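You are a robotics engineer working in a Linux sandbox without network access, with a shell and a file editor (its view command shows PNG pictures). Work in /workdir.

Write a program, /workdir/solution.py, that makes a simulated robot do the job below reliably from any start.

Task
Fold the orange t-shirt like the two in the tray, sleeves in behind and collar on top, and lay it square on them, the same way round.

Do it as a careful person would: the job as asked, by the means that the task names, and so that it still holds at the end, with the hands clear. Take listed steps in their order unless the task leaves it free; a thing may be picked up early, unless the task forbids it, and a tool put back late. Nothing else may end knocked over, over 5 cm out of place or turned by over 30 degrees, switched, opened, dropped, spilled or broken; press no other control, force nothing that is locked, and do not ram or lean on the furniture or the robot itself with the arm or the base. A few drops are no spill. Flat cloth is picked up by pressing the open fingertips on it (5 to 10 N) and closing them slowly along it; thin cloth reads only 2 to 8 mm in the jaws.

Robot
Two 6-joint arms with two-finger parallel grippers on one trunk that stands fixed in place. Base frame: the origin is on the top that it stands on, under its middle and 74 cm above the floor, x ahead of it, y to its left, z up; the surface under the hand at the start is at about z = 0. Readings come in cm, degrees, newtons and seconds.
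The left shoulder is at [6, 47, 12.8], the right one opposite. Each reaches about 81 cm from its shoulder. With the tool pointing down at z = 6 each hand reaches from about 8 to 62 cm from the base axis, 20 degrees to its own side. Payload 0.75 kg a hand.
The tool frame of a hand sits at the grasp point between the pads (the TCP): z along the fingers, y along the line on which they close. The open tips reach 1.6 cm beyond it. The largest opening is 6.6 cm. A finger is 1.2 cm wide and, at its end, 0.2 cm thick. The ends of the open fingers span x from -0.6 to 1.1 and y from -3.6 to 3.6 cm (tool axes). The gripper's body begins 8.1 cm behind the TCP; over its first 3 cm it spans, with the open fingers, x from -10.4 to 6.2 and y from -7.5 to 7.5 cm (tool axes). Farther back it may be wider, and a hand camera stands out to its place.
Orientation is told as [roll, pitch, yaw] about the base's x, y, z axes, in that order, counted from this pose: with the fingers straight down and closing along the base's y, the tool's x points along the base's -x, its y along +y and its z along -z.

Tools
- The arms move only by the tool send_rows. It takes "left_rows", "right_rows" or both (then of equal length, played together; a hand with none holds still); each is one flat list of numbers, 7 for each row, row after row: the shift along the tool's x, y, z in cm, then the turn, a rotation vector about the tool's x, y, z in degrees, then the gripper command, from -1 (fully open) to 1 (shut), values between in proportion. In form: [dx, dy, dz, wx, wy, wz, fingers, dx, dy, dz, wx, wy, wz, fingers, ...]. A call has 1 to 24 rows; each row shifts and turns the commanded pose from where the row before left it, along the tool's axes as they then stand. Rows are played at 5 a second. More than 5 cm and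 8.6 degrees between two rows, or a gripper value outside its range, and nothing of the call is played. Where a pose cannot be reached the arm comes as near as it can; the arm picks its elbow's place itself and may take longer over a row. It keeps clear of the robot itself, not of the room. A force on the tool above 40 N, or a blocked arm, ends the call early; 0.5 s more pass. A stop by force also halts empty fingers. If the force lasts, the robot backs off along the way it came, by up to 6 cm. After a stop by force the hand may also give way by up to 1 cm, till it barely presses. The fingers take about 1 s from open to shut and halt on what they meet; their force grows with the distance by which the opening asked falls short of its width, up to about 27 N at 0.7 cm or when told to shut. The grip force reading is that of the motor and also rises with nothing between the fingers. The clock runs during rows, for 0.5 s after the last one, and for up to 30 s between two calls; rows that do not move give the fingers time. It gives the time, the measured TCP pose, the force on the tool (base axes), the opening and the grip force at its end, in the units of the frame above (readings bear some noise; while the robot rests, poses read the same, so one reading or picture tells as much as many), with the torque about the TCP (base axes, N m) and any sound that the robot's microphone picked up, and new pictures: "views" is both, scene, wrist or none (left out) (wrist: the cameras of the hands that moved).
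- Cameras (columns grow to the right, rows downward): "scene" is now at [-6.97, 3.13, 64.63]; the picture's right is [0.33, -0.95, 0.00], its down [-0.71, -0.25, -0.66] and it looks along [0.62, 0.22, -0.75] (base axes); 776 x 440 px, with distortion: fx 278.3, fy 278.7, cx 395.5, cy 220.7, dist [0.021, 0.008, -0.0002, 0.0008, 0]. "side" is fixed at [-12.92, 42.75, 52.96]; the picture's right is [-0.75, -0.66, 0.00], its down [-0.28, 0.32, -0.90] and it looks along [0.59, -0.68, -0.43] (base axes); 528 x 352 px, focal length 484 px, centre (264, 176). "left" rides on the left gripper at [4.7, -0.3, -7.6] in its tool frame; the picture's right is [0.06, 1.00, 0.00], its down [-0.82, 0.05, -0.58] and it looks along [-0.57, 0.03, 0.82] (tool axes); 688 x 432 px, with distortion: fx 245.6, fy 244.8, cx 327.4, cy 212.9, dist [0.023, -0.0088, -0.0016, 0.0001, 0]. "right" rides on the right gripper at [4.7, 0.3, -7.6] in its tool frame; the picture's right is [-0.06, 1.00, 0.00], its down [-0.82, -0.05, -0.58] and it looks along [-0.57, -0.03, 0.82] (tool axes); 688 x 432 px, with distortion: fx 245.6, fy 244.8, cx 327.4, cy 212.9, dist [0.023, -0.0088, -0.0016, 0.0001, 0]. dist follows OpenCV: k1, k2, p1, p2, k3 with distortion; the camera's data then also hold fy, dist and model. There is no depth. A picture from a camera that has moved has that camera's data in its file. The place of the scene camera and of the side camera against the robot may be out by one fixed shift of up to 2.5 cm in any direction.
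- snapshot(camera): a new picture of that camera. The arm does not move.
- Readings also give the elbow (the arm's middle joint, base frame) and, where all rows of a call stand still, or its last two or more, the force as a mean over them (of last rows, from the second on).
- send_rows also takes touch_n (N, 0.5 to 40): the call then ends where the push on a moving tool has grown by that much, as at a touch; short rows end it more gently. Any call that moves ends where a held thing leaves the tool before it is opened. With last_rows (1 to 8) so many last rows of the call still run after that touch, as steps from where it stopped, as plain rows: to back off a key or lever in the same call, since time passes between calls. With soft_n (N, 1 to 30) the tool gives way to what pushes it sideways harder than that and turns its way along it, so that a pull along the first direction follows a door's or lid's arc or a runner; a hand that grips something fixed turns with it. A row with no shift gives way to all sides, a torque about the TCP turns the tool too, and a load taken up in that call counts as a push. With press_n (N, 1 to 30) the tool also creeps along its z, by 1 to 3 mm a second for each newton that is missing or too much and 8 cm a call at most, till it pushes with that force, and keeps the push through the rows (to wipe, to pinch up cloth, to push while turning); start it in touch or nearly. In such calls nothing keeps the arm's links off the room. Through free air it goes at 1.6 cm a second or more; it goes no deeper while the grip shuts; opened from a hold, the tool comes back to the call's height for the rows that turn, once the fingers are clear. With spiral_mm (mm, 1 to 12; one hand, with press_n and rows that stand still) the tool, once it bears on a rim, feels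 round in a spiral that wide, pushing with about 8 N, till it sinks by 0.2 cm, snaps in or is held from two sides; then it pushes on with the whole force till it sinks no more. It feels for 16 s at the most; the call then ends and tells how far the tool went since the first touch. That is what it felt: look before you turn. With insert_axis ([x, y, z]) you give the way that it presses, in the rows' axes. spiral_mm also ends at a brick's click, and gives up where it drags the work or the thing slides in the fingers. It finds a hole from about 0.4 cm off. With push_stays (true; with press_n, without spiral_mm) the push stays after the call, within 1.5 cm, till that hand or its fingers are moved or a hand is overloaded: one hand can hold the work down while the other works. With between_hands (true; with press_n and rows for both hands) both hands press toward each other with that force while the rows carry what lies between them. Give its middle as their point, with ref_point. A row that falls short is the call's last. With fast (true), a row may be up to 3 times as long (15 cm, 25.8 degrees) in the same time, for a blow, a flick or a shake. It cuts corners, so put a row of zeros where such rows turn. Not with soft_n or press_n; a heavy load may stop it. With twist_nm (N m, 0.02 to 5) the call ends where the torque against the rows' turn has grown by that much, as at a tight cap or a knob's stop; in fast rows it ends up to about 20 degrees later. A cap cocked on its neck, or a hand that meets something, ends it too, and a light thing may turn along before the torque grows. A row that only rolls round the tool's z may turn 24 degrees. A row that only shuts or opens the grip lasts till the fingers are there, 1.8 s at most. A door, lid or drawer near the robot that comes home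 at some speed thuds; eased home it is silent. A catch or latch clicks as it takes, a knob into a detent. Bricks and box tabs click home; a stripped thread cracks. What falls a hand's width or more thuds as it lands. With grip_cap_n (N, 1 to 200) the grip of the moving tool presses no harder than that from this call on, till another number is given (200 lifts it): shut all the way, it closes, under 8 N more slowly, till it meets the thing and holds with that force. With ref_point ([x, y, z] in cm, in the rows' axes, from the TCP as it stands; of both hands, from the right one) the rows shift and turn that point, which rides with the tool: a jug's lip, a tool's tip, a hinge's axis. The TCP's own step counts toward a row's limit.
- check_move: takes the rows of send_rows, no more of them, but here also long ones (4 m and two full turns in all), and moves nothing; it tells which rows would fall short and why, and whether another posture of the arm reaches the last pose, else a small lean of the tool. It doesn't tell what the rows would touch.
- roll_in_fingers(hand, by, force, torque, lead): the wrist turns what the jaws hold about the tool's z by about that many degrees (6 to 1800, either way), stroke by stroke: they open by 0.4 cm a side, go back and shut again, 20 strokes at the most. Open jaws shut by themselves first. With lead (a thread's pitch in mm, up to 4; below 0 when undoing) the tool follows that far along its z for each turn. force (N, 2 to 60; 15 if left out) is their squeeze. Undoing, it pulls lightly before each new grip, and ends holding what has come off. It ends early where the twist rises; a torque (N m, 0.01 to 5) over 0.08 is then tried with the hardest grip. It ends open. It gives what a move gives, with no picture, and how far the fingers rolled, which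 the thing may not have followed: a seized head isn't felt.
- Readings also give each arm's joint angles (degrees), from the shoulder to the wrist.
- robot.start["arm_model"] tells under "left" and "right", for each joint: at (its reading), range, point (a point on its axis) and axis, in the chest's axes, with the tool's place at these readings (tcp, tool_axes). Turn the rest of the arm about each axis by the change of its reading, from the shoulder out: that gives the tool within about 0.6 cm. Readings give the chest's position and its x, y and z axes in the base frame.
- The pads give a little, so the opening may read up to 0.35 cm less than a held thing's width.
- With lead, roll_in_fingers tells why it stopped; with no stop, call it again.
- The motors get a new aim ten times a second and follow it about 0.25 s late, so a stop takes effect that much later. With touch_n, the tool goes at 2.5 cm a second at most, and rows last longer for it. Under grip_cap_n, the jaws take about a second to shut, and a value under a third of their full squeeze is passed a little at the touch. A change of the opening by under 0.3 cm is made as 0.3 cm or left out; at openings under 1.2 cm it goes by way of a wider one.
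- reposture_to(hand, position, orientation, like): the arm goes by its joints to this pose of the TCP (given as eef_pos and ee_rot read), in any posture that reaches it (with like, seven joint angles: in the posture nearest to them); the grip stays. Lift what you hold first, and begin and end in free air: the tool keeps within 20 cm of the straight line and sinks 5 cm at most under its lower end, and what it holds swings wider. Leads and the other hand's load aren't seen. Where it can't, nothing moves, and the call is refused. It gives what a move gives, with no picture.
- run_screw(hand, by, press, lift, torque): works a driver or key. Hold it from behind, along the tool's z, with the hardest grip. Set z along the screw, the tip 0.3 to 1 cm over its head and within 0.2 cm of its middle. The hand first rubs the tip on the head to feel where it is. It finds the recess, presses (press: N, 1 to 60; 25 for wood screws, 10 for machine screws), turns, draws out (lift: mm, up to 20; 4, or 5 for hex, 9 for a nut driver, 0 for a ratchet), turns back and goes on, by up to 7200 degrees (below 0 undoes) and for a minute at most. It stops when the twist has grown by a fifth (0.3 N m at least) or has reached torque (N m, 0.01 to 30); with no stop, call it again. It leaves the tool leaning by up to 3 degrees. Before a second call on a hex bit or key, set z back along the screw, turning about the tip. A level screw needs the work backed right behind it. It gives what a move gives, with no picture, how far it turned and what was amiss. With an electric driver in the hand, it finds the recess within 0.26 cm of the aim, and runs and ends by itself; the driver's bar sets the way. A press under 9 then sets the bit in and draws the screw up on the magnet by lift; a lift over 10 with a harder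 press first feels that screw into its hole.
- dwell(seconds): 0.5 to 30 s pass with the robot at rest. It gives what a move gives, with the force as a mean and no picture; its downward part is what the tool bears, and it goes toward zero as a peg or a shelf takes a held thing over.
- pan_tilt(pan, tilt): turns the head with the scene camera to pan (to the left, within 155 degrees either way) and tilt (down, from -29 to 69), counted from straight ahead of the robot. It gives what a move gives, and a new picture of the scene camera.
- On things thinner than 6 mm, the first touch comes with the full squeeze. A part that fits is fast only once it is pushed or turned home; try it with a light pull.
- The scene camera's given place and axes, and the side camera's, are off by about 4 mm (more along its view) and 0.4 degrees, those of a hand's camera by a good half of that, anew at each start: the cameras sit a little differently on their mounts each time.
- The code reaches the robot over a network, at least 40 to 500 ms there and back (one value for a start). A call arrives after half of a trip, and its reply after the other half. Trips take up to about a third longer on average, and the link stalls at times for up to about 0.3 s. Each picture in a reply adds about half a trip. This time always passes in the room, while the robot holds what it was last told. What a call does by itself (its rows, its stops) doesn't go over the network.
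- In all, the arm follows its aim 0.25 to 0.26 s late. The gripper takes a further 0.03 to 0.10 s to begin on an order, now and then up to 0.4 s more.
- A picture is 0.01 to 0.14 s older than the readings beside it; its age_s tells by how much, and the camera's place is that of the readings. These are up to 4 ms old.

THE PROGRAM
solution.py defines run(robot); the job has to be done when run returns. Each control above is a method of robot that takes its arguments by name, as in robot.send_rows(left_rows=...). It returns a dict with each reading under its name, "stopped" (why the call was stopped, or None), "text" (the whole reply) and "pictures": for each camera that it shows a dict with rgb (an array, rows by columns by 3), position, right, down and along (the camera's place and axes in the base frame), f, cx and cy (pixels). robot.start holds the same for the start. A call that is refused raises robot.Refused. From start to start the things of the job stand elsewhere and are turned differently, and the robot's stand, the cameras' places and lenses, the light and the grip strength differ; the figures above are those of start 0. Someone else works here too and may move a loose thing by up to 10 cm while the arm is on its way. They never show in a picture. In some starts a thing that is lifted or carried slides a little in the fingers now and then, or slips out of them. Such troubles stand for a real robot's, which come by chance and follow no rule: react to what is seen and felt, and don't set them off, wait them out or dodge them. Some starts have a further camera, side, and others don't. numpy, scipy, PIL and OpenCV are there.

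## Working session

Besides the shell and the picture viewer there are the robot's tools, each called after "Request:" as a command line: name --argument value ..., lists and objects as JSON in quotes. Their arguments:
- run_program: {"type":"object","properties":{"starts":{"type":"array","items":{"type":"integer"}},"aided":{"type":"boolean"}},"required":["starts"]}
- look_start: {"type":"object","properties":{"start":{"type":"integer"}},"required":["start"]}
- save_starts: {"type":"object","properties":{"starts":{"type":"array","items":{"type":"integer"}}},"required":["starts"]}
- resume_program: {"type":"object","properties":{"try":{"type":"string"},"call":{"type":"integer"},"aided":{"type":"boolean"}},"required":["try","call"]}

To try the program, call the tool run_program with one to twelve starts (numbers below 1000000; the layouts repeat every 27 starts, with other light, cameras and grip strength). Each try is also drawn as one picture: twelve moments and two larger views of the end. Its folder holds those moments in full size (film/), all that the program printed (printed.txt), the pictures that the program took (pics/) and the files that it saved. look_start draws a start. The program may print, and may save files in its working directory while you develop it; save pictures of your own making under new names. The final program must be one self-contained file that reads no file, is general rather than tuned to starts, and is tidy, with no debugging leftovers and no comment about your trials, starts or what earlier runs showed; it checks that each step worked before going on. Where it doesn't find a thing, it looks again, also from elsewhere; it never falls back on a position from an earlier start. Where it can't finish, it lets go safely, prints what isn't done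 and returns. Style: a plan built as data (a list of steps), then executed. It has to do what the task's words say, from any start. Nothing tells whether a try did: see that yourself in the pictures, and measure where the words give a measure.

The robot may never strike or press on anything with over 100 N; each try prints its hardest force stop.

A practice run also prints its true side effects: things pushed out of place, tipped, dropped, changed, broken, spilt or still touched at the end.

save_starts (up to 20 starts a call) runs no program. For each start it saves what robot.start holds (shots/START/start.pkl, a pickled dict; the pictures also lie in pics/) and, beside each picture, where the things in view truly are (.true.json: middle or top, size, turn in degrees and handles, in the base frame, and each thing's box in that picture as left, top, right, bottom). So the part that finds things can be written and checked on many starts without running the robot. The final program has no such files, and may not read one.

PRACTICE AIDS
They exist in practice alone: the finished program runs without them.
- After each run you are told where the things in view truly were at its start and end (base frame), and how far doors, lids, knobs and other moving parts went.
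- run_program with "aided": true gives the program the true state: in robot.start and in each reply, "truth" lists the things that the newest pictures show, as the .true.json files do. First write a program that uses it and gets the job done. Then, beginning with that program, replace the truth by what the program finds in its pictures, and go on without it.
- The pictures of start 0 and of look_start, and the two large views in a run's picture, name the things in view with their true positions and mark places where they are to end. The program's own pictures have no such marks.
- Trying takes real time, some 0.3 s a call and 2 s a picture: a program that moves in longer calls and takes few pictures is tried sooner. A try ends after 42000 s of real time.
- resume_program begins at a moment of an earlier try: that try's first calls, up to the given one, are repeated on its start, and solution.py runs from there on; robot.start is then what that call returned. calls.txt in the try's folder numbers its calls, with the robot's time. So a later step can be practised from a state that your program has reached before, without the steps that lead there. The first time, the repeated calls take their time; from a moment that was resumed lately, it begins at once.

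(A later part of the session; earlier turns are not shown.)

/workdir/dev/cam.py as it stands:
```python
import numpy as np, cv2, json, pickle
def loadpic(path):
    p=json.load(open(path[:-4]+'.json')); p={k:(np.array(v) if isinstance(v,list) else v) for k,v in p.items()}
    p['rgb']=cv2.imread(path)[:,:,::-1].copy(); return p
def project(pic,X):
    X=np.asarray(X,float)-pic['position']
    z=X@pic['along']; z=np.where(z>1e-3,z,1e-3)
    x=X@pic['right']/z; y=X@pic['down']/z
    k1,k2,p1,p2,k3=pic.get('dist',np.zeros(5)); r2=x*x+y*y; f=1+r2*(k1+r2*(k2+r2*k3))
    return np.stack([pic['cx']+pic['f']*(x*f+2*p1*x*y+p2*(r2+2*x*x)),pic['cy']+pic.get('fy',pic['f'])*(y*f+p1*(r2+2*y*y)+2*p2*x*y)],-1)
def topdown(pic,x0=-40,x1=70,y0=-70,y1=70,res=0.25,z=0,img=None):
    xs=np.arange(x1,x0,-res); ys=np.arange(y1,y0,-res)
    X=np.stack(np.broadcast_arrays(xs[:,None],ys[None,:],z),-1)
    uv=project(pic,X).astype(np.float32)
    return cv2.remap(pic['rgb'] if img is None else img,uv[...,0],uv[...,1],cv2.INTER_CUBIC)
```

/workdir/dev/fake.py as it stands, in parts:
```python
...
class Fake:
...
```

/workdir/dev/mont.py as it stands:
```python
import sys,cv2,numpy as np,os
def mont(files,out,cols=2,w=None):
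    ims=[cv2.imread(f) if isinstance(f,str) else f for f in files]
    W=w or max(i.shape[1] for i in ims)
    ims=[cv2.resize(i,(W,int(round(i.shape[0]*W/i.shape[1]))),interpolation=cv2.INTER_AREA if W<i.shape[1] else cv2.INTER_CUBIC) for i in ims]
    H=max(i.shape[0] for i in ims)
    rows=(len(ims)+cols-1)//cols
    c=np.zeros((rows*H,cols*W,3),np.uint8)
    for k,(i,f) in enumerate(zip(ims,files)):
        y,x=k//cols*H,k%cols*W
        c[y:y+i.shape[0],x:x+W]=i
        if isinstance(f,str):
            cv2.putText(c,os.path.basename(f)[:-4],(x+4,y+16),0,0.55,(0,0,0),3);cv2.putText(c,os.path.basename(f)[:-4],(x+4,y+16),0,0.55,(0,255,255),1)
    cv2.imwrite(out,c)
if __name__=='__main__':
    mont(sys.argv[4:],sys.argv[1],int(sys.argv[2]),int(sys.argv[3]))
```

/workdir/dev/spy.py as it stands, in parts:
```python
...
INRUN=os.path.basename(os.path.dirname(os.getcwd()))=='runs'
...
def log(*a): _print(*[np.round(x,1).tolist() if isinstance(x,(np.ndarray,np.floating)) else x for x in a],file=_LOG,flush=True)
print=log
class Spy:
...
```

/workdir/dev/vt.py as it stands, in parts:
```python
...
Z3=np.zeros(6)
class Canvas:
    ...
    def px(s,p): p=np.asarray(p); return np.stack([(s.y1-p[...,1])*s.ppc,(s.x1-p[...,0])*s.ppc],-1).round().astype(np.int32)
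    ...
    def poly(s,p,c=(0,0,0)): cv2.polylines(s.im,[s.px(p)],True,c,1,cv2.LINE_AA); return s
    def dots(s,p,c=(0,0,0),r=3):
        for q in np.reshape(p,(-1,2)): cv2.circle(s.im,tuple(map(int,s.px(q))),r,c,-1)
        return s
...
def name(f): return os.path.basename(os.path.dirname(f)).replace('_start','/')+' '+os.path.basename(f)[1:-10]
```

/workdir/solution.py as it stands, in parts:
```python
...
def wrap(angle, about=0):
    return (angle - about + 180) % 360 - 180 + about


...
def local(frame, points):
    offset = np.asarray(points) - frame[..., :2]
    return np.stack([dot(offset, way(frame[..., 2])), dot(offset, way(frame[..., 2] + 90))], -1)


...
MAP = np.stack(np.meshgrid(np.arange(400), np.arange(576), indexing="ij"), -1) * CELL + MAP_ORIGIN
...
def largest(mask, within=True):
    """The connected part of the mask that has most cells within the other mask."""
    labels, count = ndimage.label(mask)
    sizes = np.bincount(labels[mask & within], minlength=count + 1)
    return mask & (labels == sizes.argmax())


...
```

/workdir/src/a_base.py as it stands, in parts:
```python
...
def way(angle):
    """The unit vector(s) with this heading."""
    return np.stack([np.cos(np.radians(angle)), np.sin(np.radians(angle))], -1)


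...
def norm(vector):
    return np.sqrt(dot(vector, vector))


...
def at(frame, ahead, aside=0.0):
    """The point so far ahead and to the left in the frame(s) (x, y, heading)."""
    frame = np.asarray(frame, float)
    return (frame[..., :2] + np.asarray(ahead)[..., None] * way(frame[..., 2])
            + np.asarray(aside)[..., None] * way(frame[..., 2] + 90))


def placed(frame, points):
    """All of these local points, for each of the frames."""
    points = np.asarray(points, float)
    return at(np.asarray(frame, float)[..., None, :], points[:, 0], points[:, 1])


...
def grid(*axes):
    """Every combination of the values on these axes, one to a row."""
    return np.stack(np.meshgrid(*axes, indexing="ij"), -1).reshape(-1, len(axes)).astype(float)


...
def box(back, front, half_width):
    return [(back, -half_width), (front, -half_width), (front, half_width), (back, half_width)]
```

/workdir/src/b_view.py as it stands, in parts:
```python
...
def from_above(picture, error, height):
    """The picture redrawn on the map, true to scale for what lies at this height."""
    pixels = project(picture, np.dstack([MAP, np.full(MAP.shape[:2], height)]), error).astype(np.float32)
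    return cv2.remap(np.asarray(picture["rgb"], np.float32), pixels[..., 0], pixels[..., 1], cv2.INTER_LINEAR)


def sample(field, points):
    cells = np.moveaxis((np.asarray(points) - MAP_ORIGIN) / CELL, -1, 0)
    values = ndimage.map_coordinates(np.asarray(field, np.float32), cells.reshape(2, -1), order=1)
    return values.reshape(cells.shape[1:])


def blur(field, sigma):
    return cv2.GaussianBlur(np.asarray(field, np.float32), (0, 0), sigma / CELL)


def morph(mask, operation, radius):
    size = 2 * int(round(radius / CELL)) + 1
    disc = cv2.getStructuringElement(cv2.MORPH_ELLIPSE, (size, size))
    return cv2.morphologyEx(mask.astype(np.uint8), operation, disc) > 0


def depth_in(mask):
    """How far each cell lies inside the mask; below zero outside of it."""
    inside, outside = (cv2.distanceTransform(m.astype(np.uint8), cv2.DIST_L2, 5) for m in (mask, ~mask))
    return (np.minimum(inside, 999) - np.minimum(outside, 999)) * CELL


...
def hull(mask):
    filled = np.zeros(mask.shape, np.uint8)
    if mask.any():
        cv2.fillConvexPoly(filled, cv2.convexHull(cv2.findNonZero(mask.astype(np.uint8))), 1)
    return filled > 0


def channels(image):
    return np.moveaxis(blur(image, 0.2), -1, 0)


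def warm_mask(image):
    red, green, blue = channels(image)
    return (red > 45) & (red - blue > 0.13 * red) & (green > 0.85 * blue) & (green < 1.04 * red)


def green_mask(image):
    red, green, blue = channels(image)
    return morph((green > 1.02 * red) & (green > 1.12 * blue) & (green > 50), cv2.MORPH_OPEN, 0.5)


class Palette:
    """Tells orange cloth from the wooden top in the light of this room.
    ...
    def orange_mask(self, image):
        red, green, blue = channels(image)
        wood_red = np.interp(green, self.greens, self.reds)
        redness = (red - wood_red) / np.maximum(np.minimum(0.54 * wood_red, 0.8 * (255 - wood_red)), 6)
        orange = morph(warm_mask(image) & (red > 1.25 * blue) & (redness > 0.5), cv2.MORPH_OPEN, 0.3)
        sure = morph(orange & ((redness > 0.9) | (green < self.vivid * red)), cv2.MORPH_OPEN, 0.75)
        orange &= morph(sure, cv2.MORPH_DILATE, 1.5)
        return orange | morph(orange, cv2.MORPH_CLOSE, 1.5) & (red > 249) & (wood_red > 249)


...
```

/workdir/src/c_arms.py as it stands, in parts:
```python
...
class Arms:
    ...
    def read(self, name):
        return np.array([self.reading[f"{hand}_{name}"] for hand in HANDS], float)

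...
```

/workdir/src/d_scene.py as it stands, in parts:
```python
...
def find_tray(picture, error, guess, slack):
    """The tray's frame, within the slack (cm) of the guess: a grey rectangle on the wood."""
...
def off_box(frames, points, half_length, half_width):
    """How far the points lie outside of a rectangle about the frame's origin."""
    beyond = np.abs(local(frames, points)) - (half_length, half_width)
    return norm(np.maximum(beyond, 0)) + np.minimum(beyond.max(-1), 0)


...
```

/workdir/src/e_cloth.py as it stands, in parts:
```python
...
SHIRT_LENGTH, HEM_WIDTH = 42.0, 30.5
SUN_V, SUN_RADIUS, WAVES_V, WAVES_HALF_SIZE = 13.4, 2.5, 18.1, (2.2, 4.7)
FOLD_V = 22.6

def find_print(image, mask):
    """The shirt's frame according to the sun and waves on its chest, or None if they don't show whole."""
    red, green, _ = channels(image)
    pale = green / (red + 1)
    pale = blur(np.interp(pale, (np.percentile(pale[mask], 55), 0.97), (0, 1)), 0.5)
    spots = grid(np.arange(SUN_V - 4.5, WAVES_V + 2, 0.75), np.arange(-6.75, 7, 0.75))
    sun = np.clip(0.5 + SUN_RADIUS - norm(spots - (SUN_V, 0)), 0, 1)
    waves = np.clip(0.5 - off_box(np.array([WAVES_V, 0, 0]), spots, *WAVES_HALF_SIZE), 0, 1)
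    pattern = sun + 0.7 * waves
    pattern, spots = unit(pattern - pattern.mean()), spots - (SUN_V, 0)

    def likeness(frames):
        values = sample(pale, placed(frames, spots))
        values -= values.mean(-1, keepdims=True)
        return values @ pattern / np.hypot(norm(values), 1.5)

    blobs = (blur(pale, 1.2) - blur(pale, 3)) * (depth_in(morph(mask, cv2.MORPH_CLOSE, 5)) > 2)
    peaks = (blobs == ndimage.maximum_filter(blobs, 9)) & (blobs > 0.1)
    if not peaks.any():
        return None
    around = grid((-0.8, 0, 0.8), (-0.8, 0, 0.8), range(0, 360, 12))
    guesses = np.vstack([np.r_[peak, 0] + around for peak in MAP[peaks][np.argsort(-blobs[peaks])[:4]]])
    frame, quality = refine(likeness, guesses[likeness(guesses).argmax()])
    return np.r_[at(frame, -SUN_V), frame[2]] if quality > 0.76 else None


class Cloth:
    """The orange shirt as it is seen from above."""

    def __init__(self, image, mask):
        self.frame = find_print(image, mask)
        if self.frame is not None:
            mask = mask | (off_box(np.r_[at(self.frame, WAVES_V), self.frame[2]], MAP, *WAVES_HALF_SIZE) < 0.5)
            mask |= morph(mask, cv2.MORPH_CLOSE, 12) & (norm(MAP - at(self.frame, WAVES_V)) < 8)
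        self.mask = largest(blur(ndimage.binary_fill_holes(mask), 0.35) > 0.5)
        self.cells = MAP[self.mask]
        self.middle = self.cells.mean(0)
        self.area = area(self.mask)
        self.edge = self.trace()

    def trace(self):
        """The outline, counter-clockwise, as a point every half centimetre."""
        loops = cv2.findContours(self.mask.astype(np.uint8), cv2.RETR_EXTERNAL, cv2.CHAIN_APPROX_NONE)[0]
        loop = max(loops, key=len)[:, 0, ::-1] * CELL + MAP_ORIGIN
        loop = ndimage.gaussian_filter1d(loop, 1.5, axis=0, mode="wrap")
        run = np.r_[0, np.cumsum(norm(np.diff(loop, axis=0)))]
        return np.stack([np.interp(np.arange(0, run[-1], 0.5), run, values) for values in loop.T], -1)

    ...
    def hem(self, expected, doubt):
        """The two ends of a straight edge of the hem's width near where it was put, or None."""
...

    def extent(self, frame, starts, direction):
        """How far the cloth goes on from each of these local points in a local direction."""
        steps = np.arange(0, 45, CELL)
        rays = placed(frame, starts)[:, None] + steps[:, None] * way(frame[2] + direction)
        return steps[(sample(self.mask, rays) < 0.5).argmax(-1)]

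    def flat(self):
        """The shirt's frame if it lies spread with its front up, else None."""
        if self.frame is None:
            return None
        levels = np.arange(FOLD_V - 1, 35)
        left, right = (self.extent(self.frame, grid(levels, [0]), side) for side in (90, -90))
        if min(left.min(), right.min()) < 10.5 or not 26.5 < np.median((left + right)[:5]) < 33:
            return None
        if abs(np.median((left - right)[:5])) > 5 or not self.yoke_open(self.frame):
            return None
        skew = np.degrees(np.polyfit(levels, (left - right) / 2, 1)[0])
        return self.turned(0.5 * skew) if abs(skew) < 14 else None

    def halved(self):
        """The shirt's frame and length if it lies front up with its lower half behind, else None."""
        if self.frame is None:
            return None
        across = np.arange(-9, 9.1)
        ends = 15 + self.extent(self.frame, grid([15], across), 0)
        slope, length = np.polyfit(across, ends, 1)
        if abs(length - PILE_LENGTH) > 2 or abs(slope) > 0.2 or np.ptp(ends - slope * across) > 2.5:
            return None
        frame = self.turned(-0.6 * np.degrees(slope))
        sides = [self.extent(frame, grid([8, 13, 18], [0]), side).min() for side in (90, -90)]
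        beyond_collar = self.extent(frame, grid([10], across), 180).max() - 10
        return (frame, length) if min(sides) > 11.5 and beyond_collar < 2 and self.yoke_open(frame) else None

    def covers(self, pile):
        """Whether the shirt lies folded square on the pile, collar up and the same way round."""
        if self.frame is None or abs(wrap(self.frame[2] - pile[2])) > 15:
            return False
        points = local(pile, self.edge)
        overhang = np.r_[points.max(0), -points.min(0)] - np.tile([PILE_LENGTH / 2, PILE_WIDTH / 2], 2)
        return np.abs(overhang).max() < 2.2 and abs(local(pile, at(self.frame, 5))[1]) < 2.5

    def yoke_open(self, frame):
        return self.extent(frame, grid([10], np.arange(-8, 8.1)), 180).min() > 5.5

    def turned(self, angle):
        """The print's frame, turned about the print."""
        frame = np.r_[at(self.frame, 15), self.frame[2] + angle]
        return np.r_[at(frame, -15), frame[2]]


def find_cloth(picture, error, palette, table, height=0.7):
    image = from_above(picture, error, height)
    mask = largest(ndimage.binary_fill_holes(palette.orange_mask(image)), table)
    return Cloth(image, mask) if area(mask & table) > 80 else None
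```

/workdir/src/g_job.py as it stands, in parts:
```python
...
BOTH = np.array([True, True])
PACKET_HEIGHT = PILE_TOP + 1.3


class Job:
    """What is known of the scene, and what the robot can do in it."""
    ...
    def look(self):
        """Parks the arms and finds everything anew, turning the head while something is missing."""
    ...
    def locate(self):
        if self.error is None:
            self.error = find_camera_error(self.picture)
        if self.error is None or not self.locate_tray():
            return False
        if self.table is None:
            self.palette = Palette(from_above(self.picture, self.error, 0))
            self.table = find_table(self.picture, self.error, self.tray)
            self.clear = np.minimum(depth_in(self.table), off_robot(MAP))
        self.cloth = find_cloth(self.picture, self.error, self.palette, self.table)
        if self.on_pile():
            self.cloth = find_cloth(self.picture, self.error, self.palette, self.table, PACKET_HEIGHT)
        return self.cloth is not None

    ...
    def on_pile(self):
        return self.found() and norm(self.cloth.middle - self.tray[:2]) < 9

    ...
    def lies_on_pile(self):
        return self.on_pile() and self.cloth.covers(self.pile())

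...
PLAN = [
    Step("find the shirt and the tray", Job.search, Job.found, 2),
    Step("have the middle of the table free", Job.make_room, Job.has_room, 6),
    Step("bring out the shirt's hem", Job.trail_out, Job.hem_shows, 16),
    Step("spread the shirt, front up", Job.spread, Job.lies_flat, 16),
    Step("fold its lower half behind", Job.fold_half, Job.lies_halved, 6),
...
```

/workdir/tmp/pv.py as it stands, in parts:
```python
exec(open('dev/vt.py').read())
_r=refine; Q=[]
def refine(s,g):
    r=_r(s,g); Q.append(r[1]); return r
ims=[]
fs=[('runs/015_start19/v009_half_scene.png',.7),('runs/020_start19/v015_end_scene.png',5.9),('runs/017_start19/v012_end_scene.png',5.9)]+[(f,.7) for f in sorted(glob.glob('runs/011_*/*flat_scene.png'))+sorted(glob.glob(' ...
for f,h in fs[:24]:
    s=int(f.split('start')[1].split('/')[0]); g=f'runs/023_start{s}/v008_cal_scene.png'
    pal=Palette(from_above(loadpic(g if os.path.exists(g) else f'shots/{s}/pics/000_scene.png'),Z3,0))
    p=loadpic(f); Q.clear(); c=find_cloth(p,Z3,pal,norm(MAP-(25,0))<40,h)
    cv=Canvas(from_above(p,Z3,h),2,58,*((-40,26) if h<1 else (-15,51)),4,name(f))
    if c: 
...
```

View /workdir/tmp/m.png

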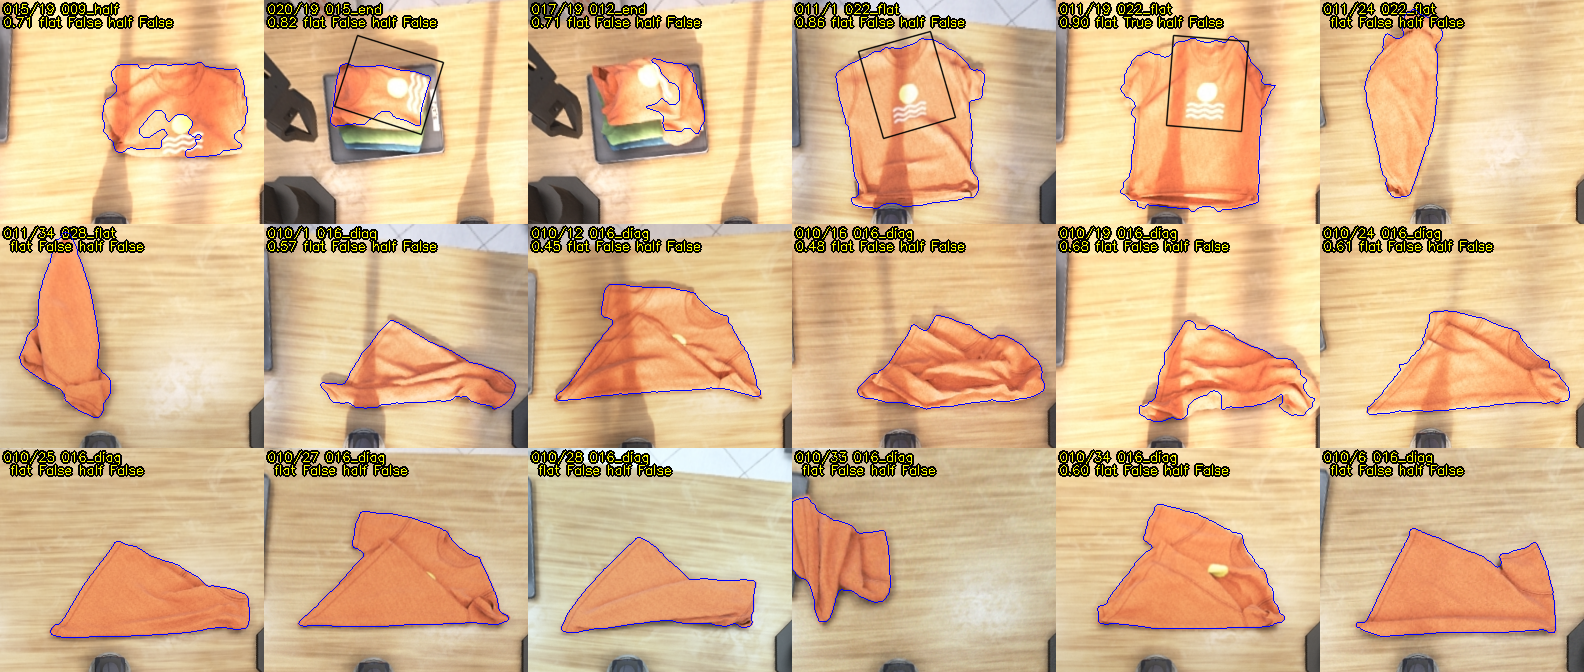

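```bash
cd /workdir; cat > tmp/pv2.py <<'E'
exec(open('dev/vt.py').read())
bg=from_above(loadpic('runs/023_start19/v008_cal_scene.png'),Z3,0); pal=Palette(bg); print(pal.vivid,[(int(a),int(b)) for a,b in zip(pal.greens,pal.reds)][::2])
ims=[]
for f,c in (('runs/011_start19/v022_flat_scene.png',(33,-10)),('runs/011_start1/v022_flat_scene.png',(33,-3)),('runs/015_start19/v009_half_scene.png',(25,-19))):
    im=from_above(loadpic(f),Z3,.7); ims.append(Canvas(im,c[0]-9,c[0]+9,c[1]-9,c[1]+9,20,name(f)).im)
    print(name(f),'bg diff',np.median((im-bg)[norm(MAP-(45,-45))<8],0))
for ch in (0,2):
    pl=np.full((360,360,3),255,np.uint8); px=lambda v:np.c_[(v[:,1]-76)*2,359-(v[:,ch]-76)*2].astype(int).clip(0,359)
    w=px(np.moveaxis(channels(bg),0,-1)[(norm(MAP-(30,-10))<26)&(norm(MAP-(34,-4))>14)]); pl[w[:,1],w[:,0]]=(0,160,0)
    w=px(np.moveaxis(channels(im),0,-1)[(off_box(np.array([30.5,-18.5,0]),MAP,10.5,14.5)<0)&(norm(MAP-(24,-19))>6.5)]); pl[w[:,1],w[:,0]]=(0,0,255); ims.append(pl)
mont(ims,'tmp/m.png',5,330)
E
python3 tmp/pv2.py
```

```text
0.6857951 [(0, 0), (98, 109), (106, 124), (114, 132), (122, 144), (130, 157), (138, 173), (146, 184), (154, 196), (162, 204), (170, 214), (178, 222), (186, 230), (194, 237), (202, 244), (210, 249), (218, 252), (226, 253), (234, 254), (242, 254), (250, 254), (256, 256)]
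011/19 022_flat bg diff [0.        1.2675781 1.7597656]
011/1 022_flat bg diff [-73.509766 -75.72168  -41.88086 ]
015/19 009_half bg diff [0.        2.2148438 2.727539 ]
```

View /workdir/tmp/m.png

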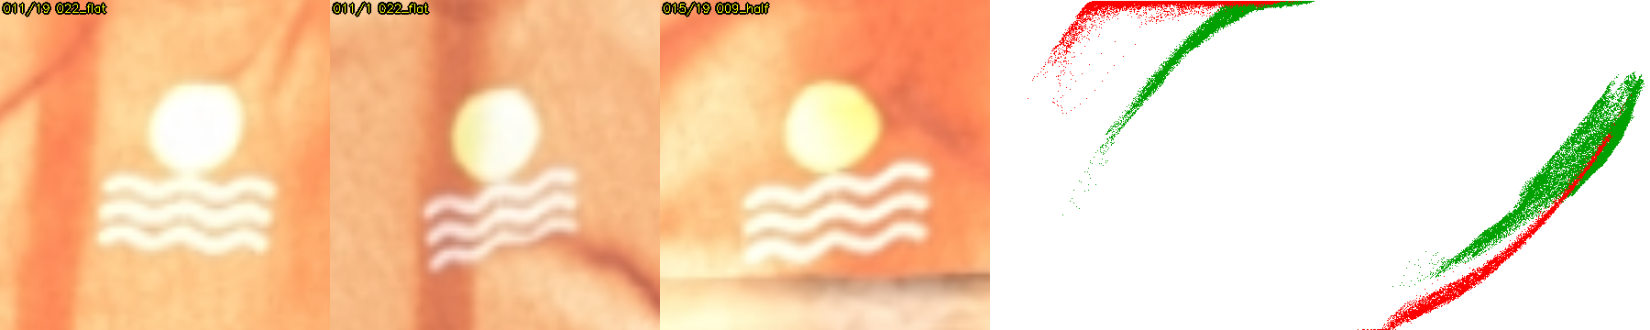

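```bash
cd /workdir; python3 - <<'E'
p='src/e_cloth.py'; s=open(p).read()
a=s.index('def find_print'); b=s.index('class Cloth')
s=s[:a]+'''def find_print(image, mask):
    """The shirt's frame according to the sun and waves on its chest, or None if they don't show whole."""
    red, green, blue = channels(image)
    pale = (2 * green + blue) / (3 * red + 1)
    ring = way(np.arange(0, 360, 20))

    def rim(middles, width):
        inner, outer = (sample(pale, middles[:, None] + (SUN_RADIUS + side * width) * ring) for side in (-1, 1))
        return inner - outer

    middles = MAP[depth_in(hull(mask)) > 1]
    roundness = np.percentile(rim(middles, 1.1), 15, axis=-1)
    middles = middles[norm(middles - middles[roundness.argmax()]) < 1.5]
    sun = middles[rim(middles, 0.5).mean(-1).argmax()]
    ripple = blur(np.abs(pale - blur(pale, 0.4)), 0.4)
    frames = np.r_[sun, 0] + grid([0], [0], range(0, 360, 2))
    waves = sample(ripple, placed(frames, grid(np.arange(-1, 1.1) + WAVES_V - SUN_V, np.arange(-4, 4.1, 0.5))))
    best = np.sqrt(waves).mean(-1).argmax()
    DEBUG[:] = roundness.max(), np.percentile(waves[best], 20) / roundness.max()
    if roundness.max() < 0.07 or np.percentile(waves[best], 20) < 0.03 * roundness.max():
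        return None
    return np.r_[at(frames[best], -SUN_V), frames[best, 2]]


'''+s[b:]
s=s.replace("""            mask |= morph(mask, cv2.MORPH_CLOSE, 12) & (norm(MAP - at(self.frame, WAVES_V)) < 8)\n""","")
s=s.replace("self.turned(0.5 * skew) if abs(skew) < 14","self.turned(0.75 * skew) if abs(skew) < 22")
s=s.replace("levels = np.arange(FOLD_V - 1, 35)","levels = np.arange(FOLD_V - 1, 32)").replace("right.min()) < 10.5","right.min()) < 8.5").replace("(left - right)[:5])) > 5","(left - right)[:5])) > 7")
s=s.replace('''    def extent(self, frame, starts, direction):''','''    def extent(self, frame, starts, direction, convex=False):''').replace("(sample(self.mask, rays) < 0.5)","(sample(hull(self.mask) if convex else self.mask, rays) < 0.5)")
s=s.replace("grid([15], across), 0)","grid([15], across), 0, convex=True)").replace("abs(slope) > 0.2 ","abs(slope) > 0.35 ").replace("-0.6 * np.degrees(slope)","-0.8 * np.degrees(slope)")
open(p,'w').write(s)
p='src/b_view.py'; s=open(p).read()
s=s.replace("morph(orange, cv2.MORPH_CLOSE, 1.5) & (red > 249) & (wood_red > 249)","morph(orange, cv2.MORPH_CLOSE, 5) & (red > 249)")
open(p,'w').write(s)
p='tmp/pv.py'; s=open(p).read()
s=s.replace("_r=refine; Q=[]","_r=refine; Q=DEBUG=[]").replace("{q:.2f}","{q:.3f}")
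open(p,'w').write(s)
E
python3 tmp/pv.py
```

```text
(no output)
```

View /workdir/tmp/m.png

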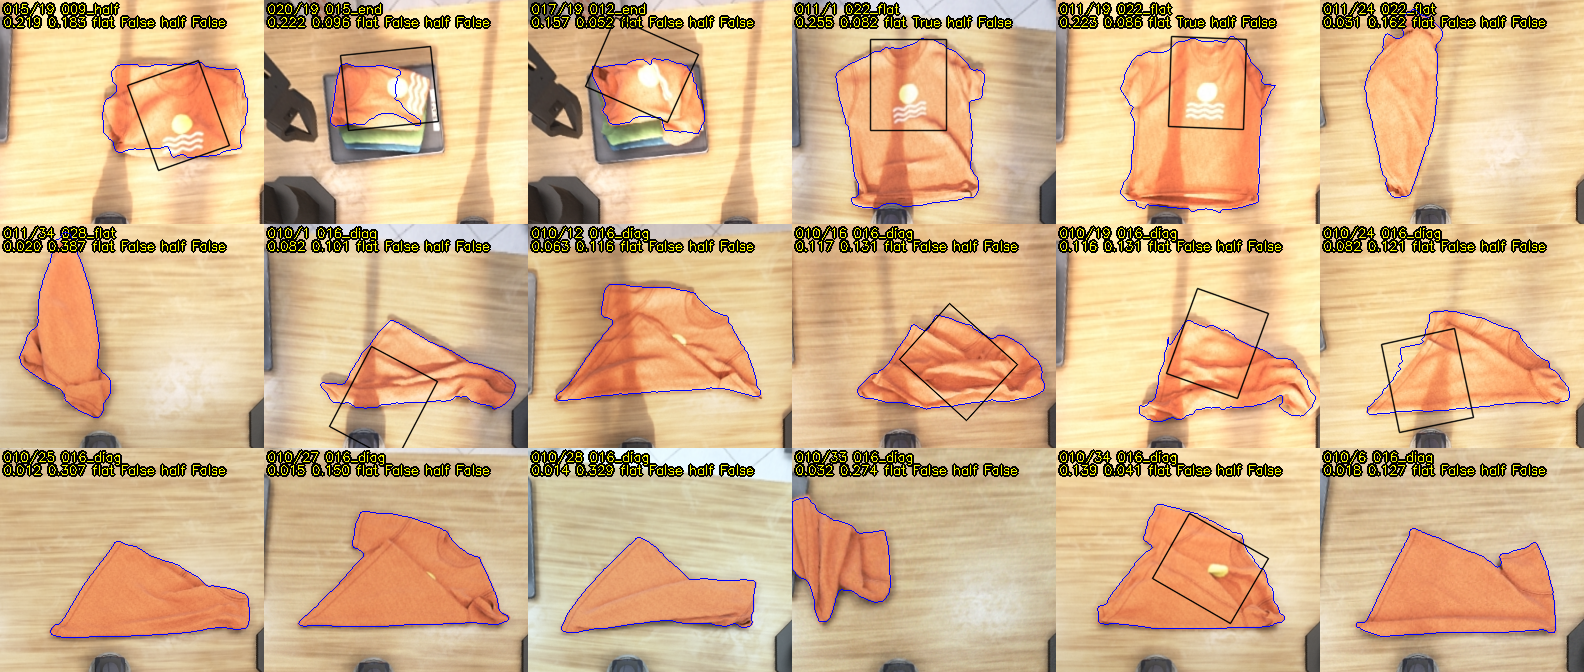

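```bash
cd /workdir; python3 - <<'E'
p='src/e_cloth.py'; s=open(p).read()
a=s.index('    middles = MAP[depth_in(hull'); b=s.index('class Cloth')
s=s[:a]+'''    middles = MAP[(depth_in(hull(mask)) > 0) & (depth_in(green > 0.86 * red) > 1.3)]
    roundness = np.percentile(rim(middles, 1.1), 15, axis=-1)
    if roundness.max(initial=0) < 0.13:
        return None
    middles = middles[norm(middles - middles[roundness.argmax()]) < 1.5]
    frames = np.r_[middles[rim(middles, 0.5).mean(-1).argmax()], 0] + grid([0], [0], range(0, 360, 4))
    spots = placed(frames, grid(np.arange(-1, 1.1, 0.25) + WAVES_V - SUN_V, np.arange(-3.5, 3.6, 0.5)))
    ripple = pale - blur(pale, 0.4)
    strength = sample(blur(np.abs(ripple), 0.4), spots) / roundness.max()
    best = np.sqrt(strength).mean(-1).argmax()
    if np.percentile(strength[best], 20) < 0.03:
        return None
    along_x, along_y = (sample(slope, spots[best]) for slope in np.gradient(ripple))
    down = wrap(np.angle(np.sum((along_x + 1j * along_y) ** 2), deg=True), 2 * frames[best, 2]) / 2
    return np.r_[frames[best, :2] - SUN_V * way(down), down]


'''+s[b:]
s=s.replace("mask = mask | (off_box(np.r_[at(self.frame, WAVES_V), self.frame[2]], MAP, *WAVES_HALF_SIZE) < 0.5)","mask = mask | (off_box(np.r_[at(self.frame, 15.5), self.frame[2]], MAP, 4.5, 4.5) < 0.5)")
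s=s.replace("SUN_V, SUN_RADIUS, WAVES_V, WAVES_HALF_SIZE = 13.4, 2.5, 18.1, (2.2, 4.7)","SUN_V, SUN_RADIUS, WAVES_V = 13.4, 2.5, 18.1")
a=s.index("        across = np.arange(-9, 9.1)"); b=s.index("    def covers")
s=s[:a]+'''        body = self.cells[np.abs(local(self.frame, self.cells)[:, 1]) < 12]
        turns = np.arange(-25, 25.1, 0.5)
        frame = self.turned(turns[np.ptp(body @ way(self.frame[2] + turns).T, axis=0).argmin()])
        top, length = np.percentile(local(frame, body)[:, 0], (0, 100))
        sides = [self.extent(frame, grid([8, 13, 18], [0]), side, convex=True).min() for side in (90, -90)]
        square = abs(length - PILE_LENGTH) < 2 and abs(top) < 3 and min(sides) > 11.5
        return (frame, length) if square and self.yoke_open(frame) else None

'''+s[b:]
s=s.replace('''def find_cloth(picture, error, palette, table, height=0.7):
    image = from_above(picture, error, height)
''','''def find_cloth(picture, error, palette, table):
    image = from_above(picture, error, 0.7)
''')
s=s.rstrip()+'''


def find_packet(picture, error, palette, tray):
    """The shirt where it lies on the pile; all that looks warm in front of the tray belongs to it."""
    height, camera = PILE_TOP + 1.3, np.asarray(picture["position"])
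    image = from_above(picture, error, height)
    behind = camera[:2] + (MAP - camera[:2]) * camera[2] / (camera[2] - height)
    in_front = off_box(tray, behind, 15, 11.75) < -1
    mask = palette.orange_mask(image) | morph(warm_mask(image) & ~green_mask(image) & in_front, cv2.MORPH_OPEN, 0.5)
    return Cloth(image, largest(ndimage.binary_fill_holes(mask), in_front))


'''
s=s.replace("np.r_[at(self.frame, 15), self.frame[2] + angle]\n        return np.r_[at(frame, -15), frame[2]]","np.r_[at(self.frame, SUN_V), self.frame[2] + angle]\n        return np.r_[at(frame, -SUN_V), frame[2]]")
open(p,'w').write(s)
p='src/g_job.py'; s=open(p).read()
s=s.replace("find_cloth(self.picture, self.error, self.palette, self.table, PACKET_HEIGHT)","find_packet(self.picture, self.error, self.palette, self.tray)").replace("PACKET_HEIGHT = PILE_TOP + 1.3\n","")
open(p,'w').write(s)
p='tmp/pv.py'; s=open(p).read()
s=s.replace("c=find_cloth(p,Z3,pal,norm(MAP-(25,0))<40,h)","c=find_cloth(p,Z3,pal,norm(MAP-(25,0))<40) if h<1 else find_packet(p,Z3,pal,find_tray(p,Z3,np.array([32,23,-84.]),5))").replace("fs[:24]","fs[:12]")
open(p,'w').write(s)
E
python3 tmp/pv.py
cat > dev/trace.py <<'E'
# ---- development only: logs what the job believes after each attempt
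_attempt,_run=attempt,run
LIMIT=330
class TimeUp(Exception): pass
def attempt(job,act,name):
    r=job.robot
    if job.arms.reading['time_s']-r.start['time_s']>LIMIT: raise TimeUp
    log('>>>',act.__name__); k0=r.k
    _attempt(job,act,name)
    c=job.cloth
    st=dict(k0=k0,k=r.k,act=act.__name__,t=job.arms.reading['time_s'],truth=dict(r.truth),**{k:getattr(job,k,None) for k in ('error','tray','home','pile_in_tray','hem_put','far_from','blind_spreads','tray_taken')})
    if job.table is not None and not os.path.exists('env.pkl') and INRUN: pickle.dump(dict(table=job.table,palette=vars(job.palette)),open('env.pkl','wb'))
    if c is not None:
        st.update(edge=c.edge,frame=c.frame,hem=job.hem(),flat=c.flat(),halved=c.halved(),on_pile=job.on_pile(),area=c.area,laid=job.lies_on_pile())
        log('   area',round(c.area),'frame',c.frame,'hem',st['hem'],'flat',st['flat'],'halved',st['halved'] and round(st['halved'][1],1),'tray',job.tray,'laid',st['laid'])
    STATES.append(st)
    if INRUN: pickle.dump(STATES,open('states.pkl','wb'))
STATES=[]
def run(robot):
    try: _run(Spy(robot))
    except TimeUp: log('TIME UP')
    except Exception:
        import traceback; log(traceback.format_exc())
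E
cat > dev/build.sh <<'E'
#!/bin/bash
cd /workdir; cat src/[a-y]_*.py dev/spy.py dev/trace.py "$@" > solution.py; python3 -m py_compile solution.py
E
chmod +x dev/build.sh; dev/build.sh
cat > tmp/dry.py <<'E'
import sys; sys.path.insert(0,'/workdir/dev')
exec(open('solution.py').read())
from fake import Fake
from cam import loadpic
seq=['runs/023_start19/v008_cal_scene.png','runs/010_start19/v016_diag_scene.png','runs/010_start19/v016_diag_scene.png','runs/011_start19/v022_flat_scene.png','runs/015_start19/v009_half_scene.png','runs/015_start19/v015_tray_scene.png','runs/020_start19/v015_end_scene.png']
class F(Fake):
    def out(s,cam=None):
        r=Fake.out(s,cam); r['pictures']={'scene':s.pic}; r['left_gripper_width']=r['right_gripper_width']=.3; r['left_wrist_force']=r['right_wrist_force']=[0,0,20]; return r
f=F(19,lambda s:None); job=Job(f)
def do(act,k):
    t=time.time(); t0=f.t; 
    try: act(job)
    except Setback as e: log('setback',e)
    t1=time.time(); f.pic=loadpic(seq[k]); job.look(); t2=time.time()
    log(act.__name__,f'cpu {t1-t:.1f}+{t2-t1:.1f} sim {f.t-t0:.0f}',[int(bool(s.holds(job))) for s in PLAN],f'{time.time()-t2:.1f}',job.tray)
do(Job.search,0); do(Job.trail_out,1); do(Job.trail_out,3); do(Job.spread,3); do(Job.fold_half,4); do(Job.draw_tray,5); do(Job.fold_sides,6); do(Job.return_tray,0); do(Job.make_room,0); do(Job.let_go,0)
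E
python3 tmp/dry.py
```

```text
search cpu 0.0+0.5 sim 3 [1, 1, 0, 0, 0, 0, 0, 0] 0.0 [38.1, 36.2, -2.6]
trail_out cpu 0.6+0.2 sim 20 [1, 1, 0, 0, 0, 0, 0, 0] 0.0 [38.1, 36.2, -2.5]
trail_out cpu 0.6+0.2 sim 20 [1, 1, 1, 1, 0, 0, 0, 0] 0.0 [38.1, 36.2, -2.5]
spread cpu 0.7+0.2 sim 23 [1, 1, 1, 1, 0, 0, 0, 0] 0.0 [38.1, 36.2, -2.5]
fold_half cpu 1.6+0.2 sim 19 [1, 1, 0, 0, 1, 0, 0, 0] 0.0 [38.1, 36.2, -2.5]
draw_tray cpu 0.6+0.9 sim 13 [1, 0, 0, 0, 1, 1, 0, 0] 0.1 [32.7, 23.8, -84.2]
fold_sides cpu 0.4+0.9 sim 29 [1, 0, 0, 0, 0, 0, 0, 0] 0.0 [32.7, 23.8, -84.2]
return_tray cpu 0.4+0.2 sim 19 [1, 1, 0, 0, 0, 0, 0, 0] 0.0 [38.1, 36.2, -2.6]
make_room cpu 0.4+0.2 sim 15 [1, 1, 0, 0, 0, 0, 0, 0] 0.0 [38.1, 36.2, -2.6]
let_go cpu 0.0+0.1 sim 1 [1, 1, 0, 0, 0, 0, 0, 0] 0.0 [38.1, 36.2, -2.6]
```

View /workdir/tmp/m.png

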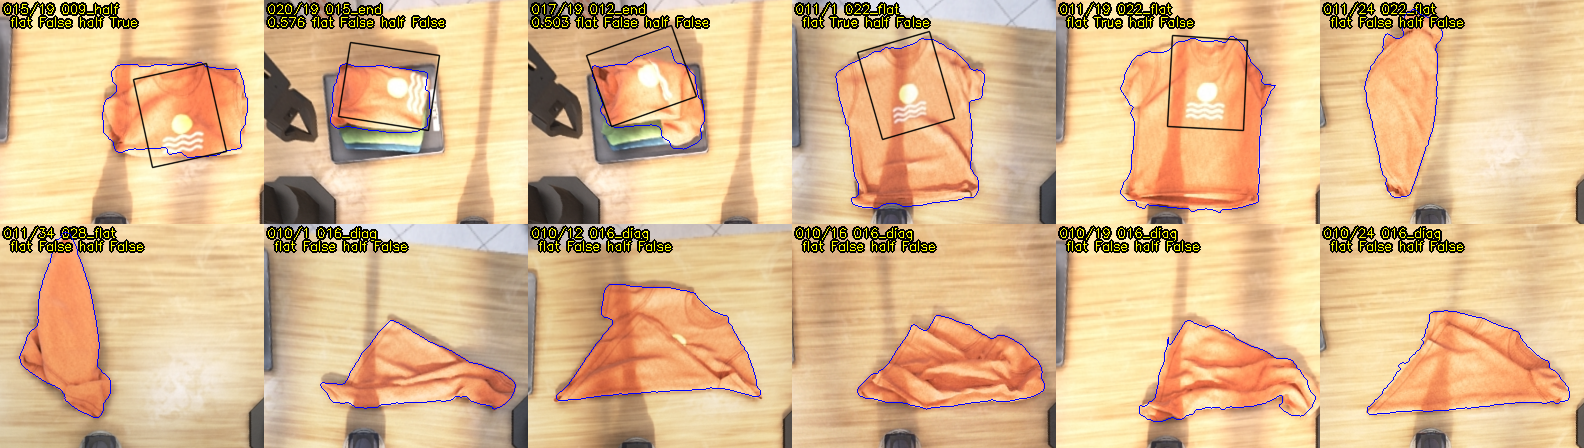

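```bash
cd /workdir; sed -i 's/^LIMIT=.*/LIMIT=220/' dev/trace.py; dev/build.sh; cat > dev/story.py <<'E'
# usage: story.py RUN [starts] [--acts a,b] [--ppc n] : one row of top-down views for each start
exec(open('/workdir/dev/vt.py').read())
import argparse
ap=argparse.ArgumentParser(); ap.add_argument('run'); ap.add_argument('starts',nargs='*'); ap.add_argument('--acts'); ap.add_argument('--ppc',type=float,default=2.6); ap.add_argument('--cols',type=int,default=9); ap.add_argument('--rows',action='store_true'); ap.add_argument('--box',default='2,60,-36,34'); ap.add_argument('--plain',action='store_true')
A=ap.parse_args(); ims=[]
ds=[f'/workdir/runs/{A.run}_start{s}' for s in A.starts] or sorted(glob.glob(f'/workdir/runs/{A.run}_start*'),key=lambda d:int(d.split('start')[1]))
for d in ds:
    if not os.path.exists(d+'/states.pkl'): continue
    row=[]
    for st in pickle.load(open(d+'/states.pkl','rb')):
        if (st['act'] not in A.acts.split(',')) if A.acts else st['act']=='search': continue
        f=glob.glob(f"{d}/v{st['k']:03d}_*scene.png")
        if not f or st['error'] is None: continue
        c=Canvas(from_above(loadpic(f[0]),st['error'],5.9 if st.get('on_pile') else .7),*map(float,A.box.split(',')),A.ppc,f"{d.split('start')[1]}:{st['k']} {st['act'][:9]}"+(' F' if st.get('flat') is not None else '')+(' H' if st.get('halved') else '')+(' OK' if st.get('laid') else ''))
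        t=st['truth'].get('orange t-shirt')
        if not A.plain:
            if st.get('hem') is not None: c.poly(st['hem'],(255,255,255))
            if t and 'own_corners' in t: k=np.array(t['own_corners'])[:,:2]; c.dots(k[:2],(255,0,0),2).dots(k[2:],(0,130,0),2).dots(t['neck'][:2],(0,0,0),2)
        row.append(c.im)
    if A.rows and row: row=(row+[row[0]*0]*A.cols)[:A.cols]
    ims+=row
mont(ims,'/workdir/tmp/m.png',A.cols); print(len(ims))
E
```

```text
(no output)
```

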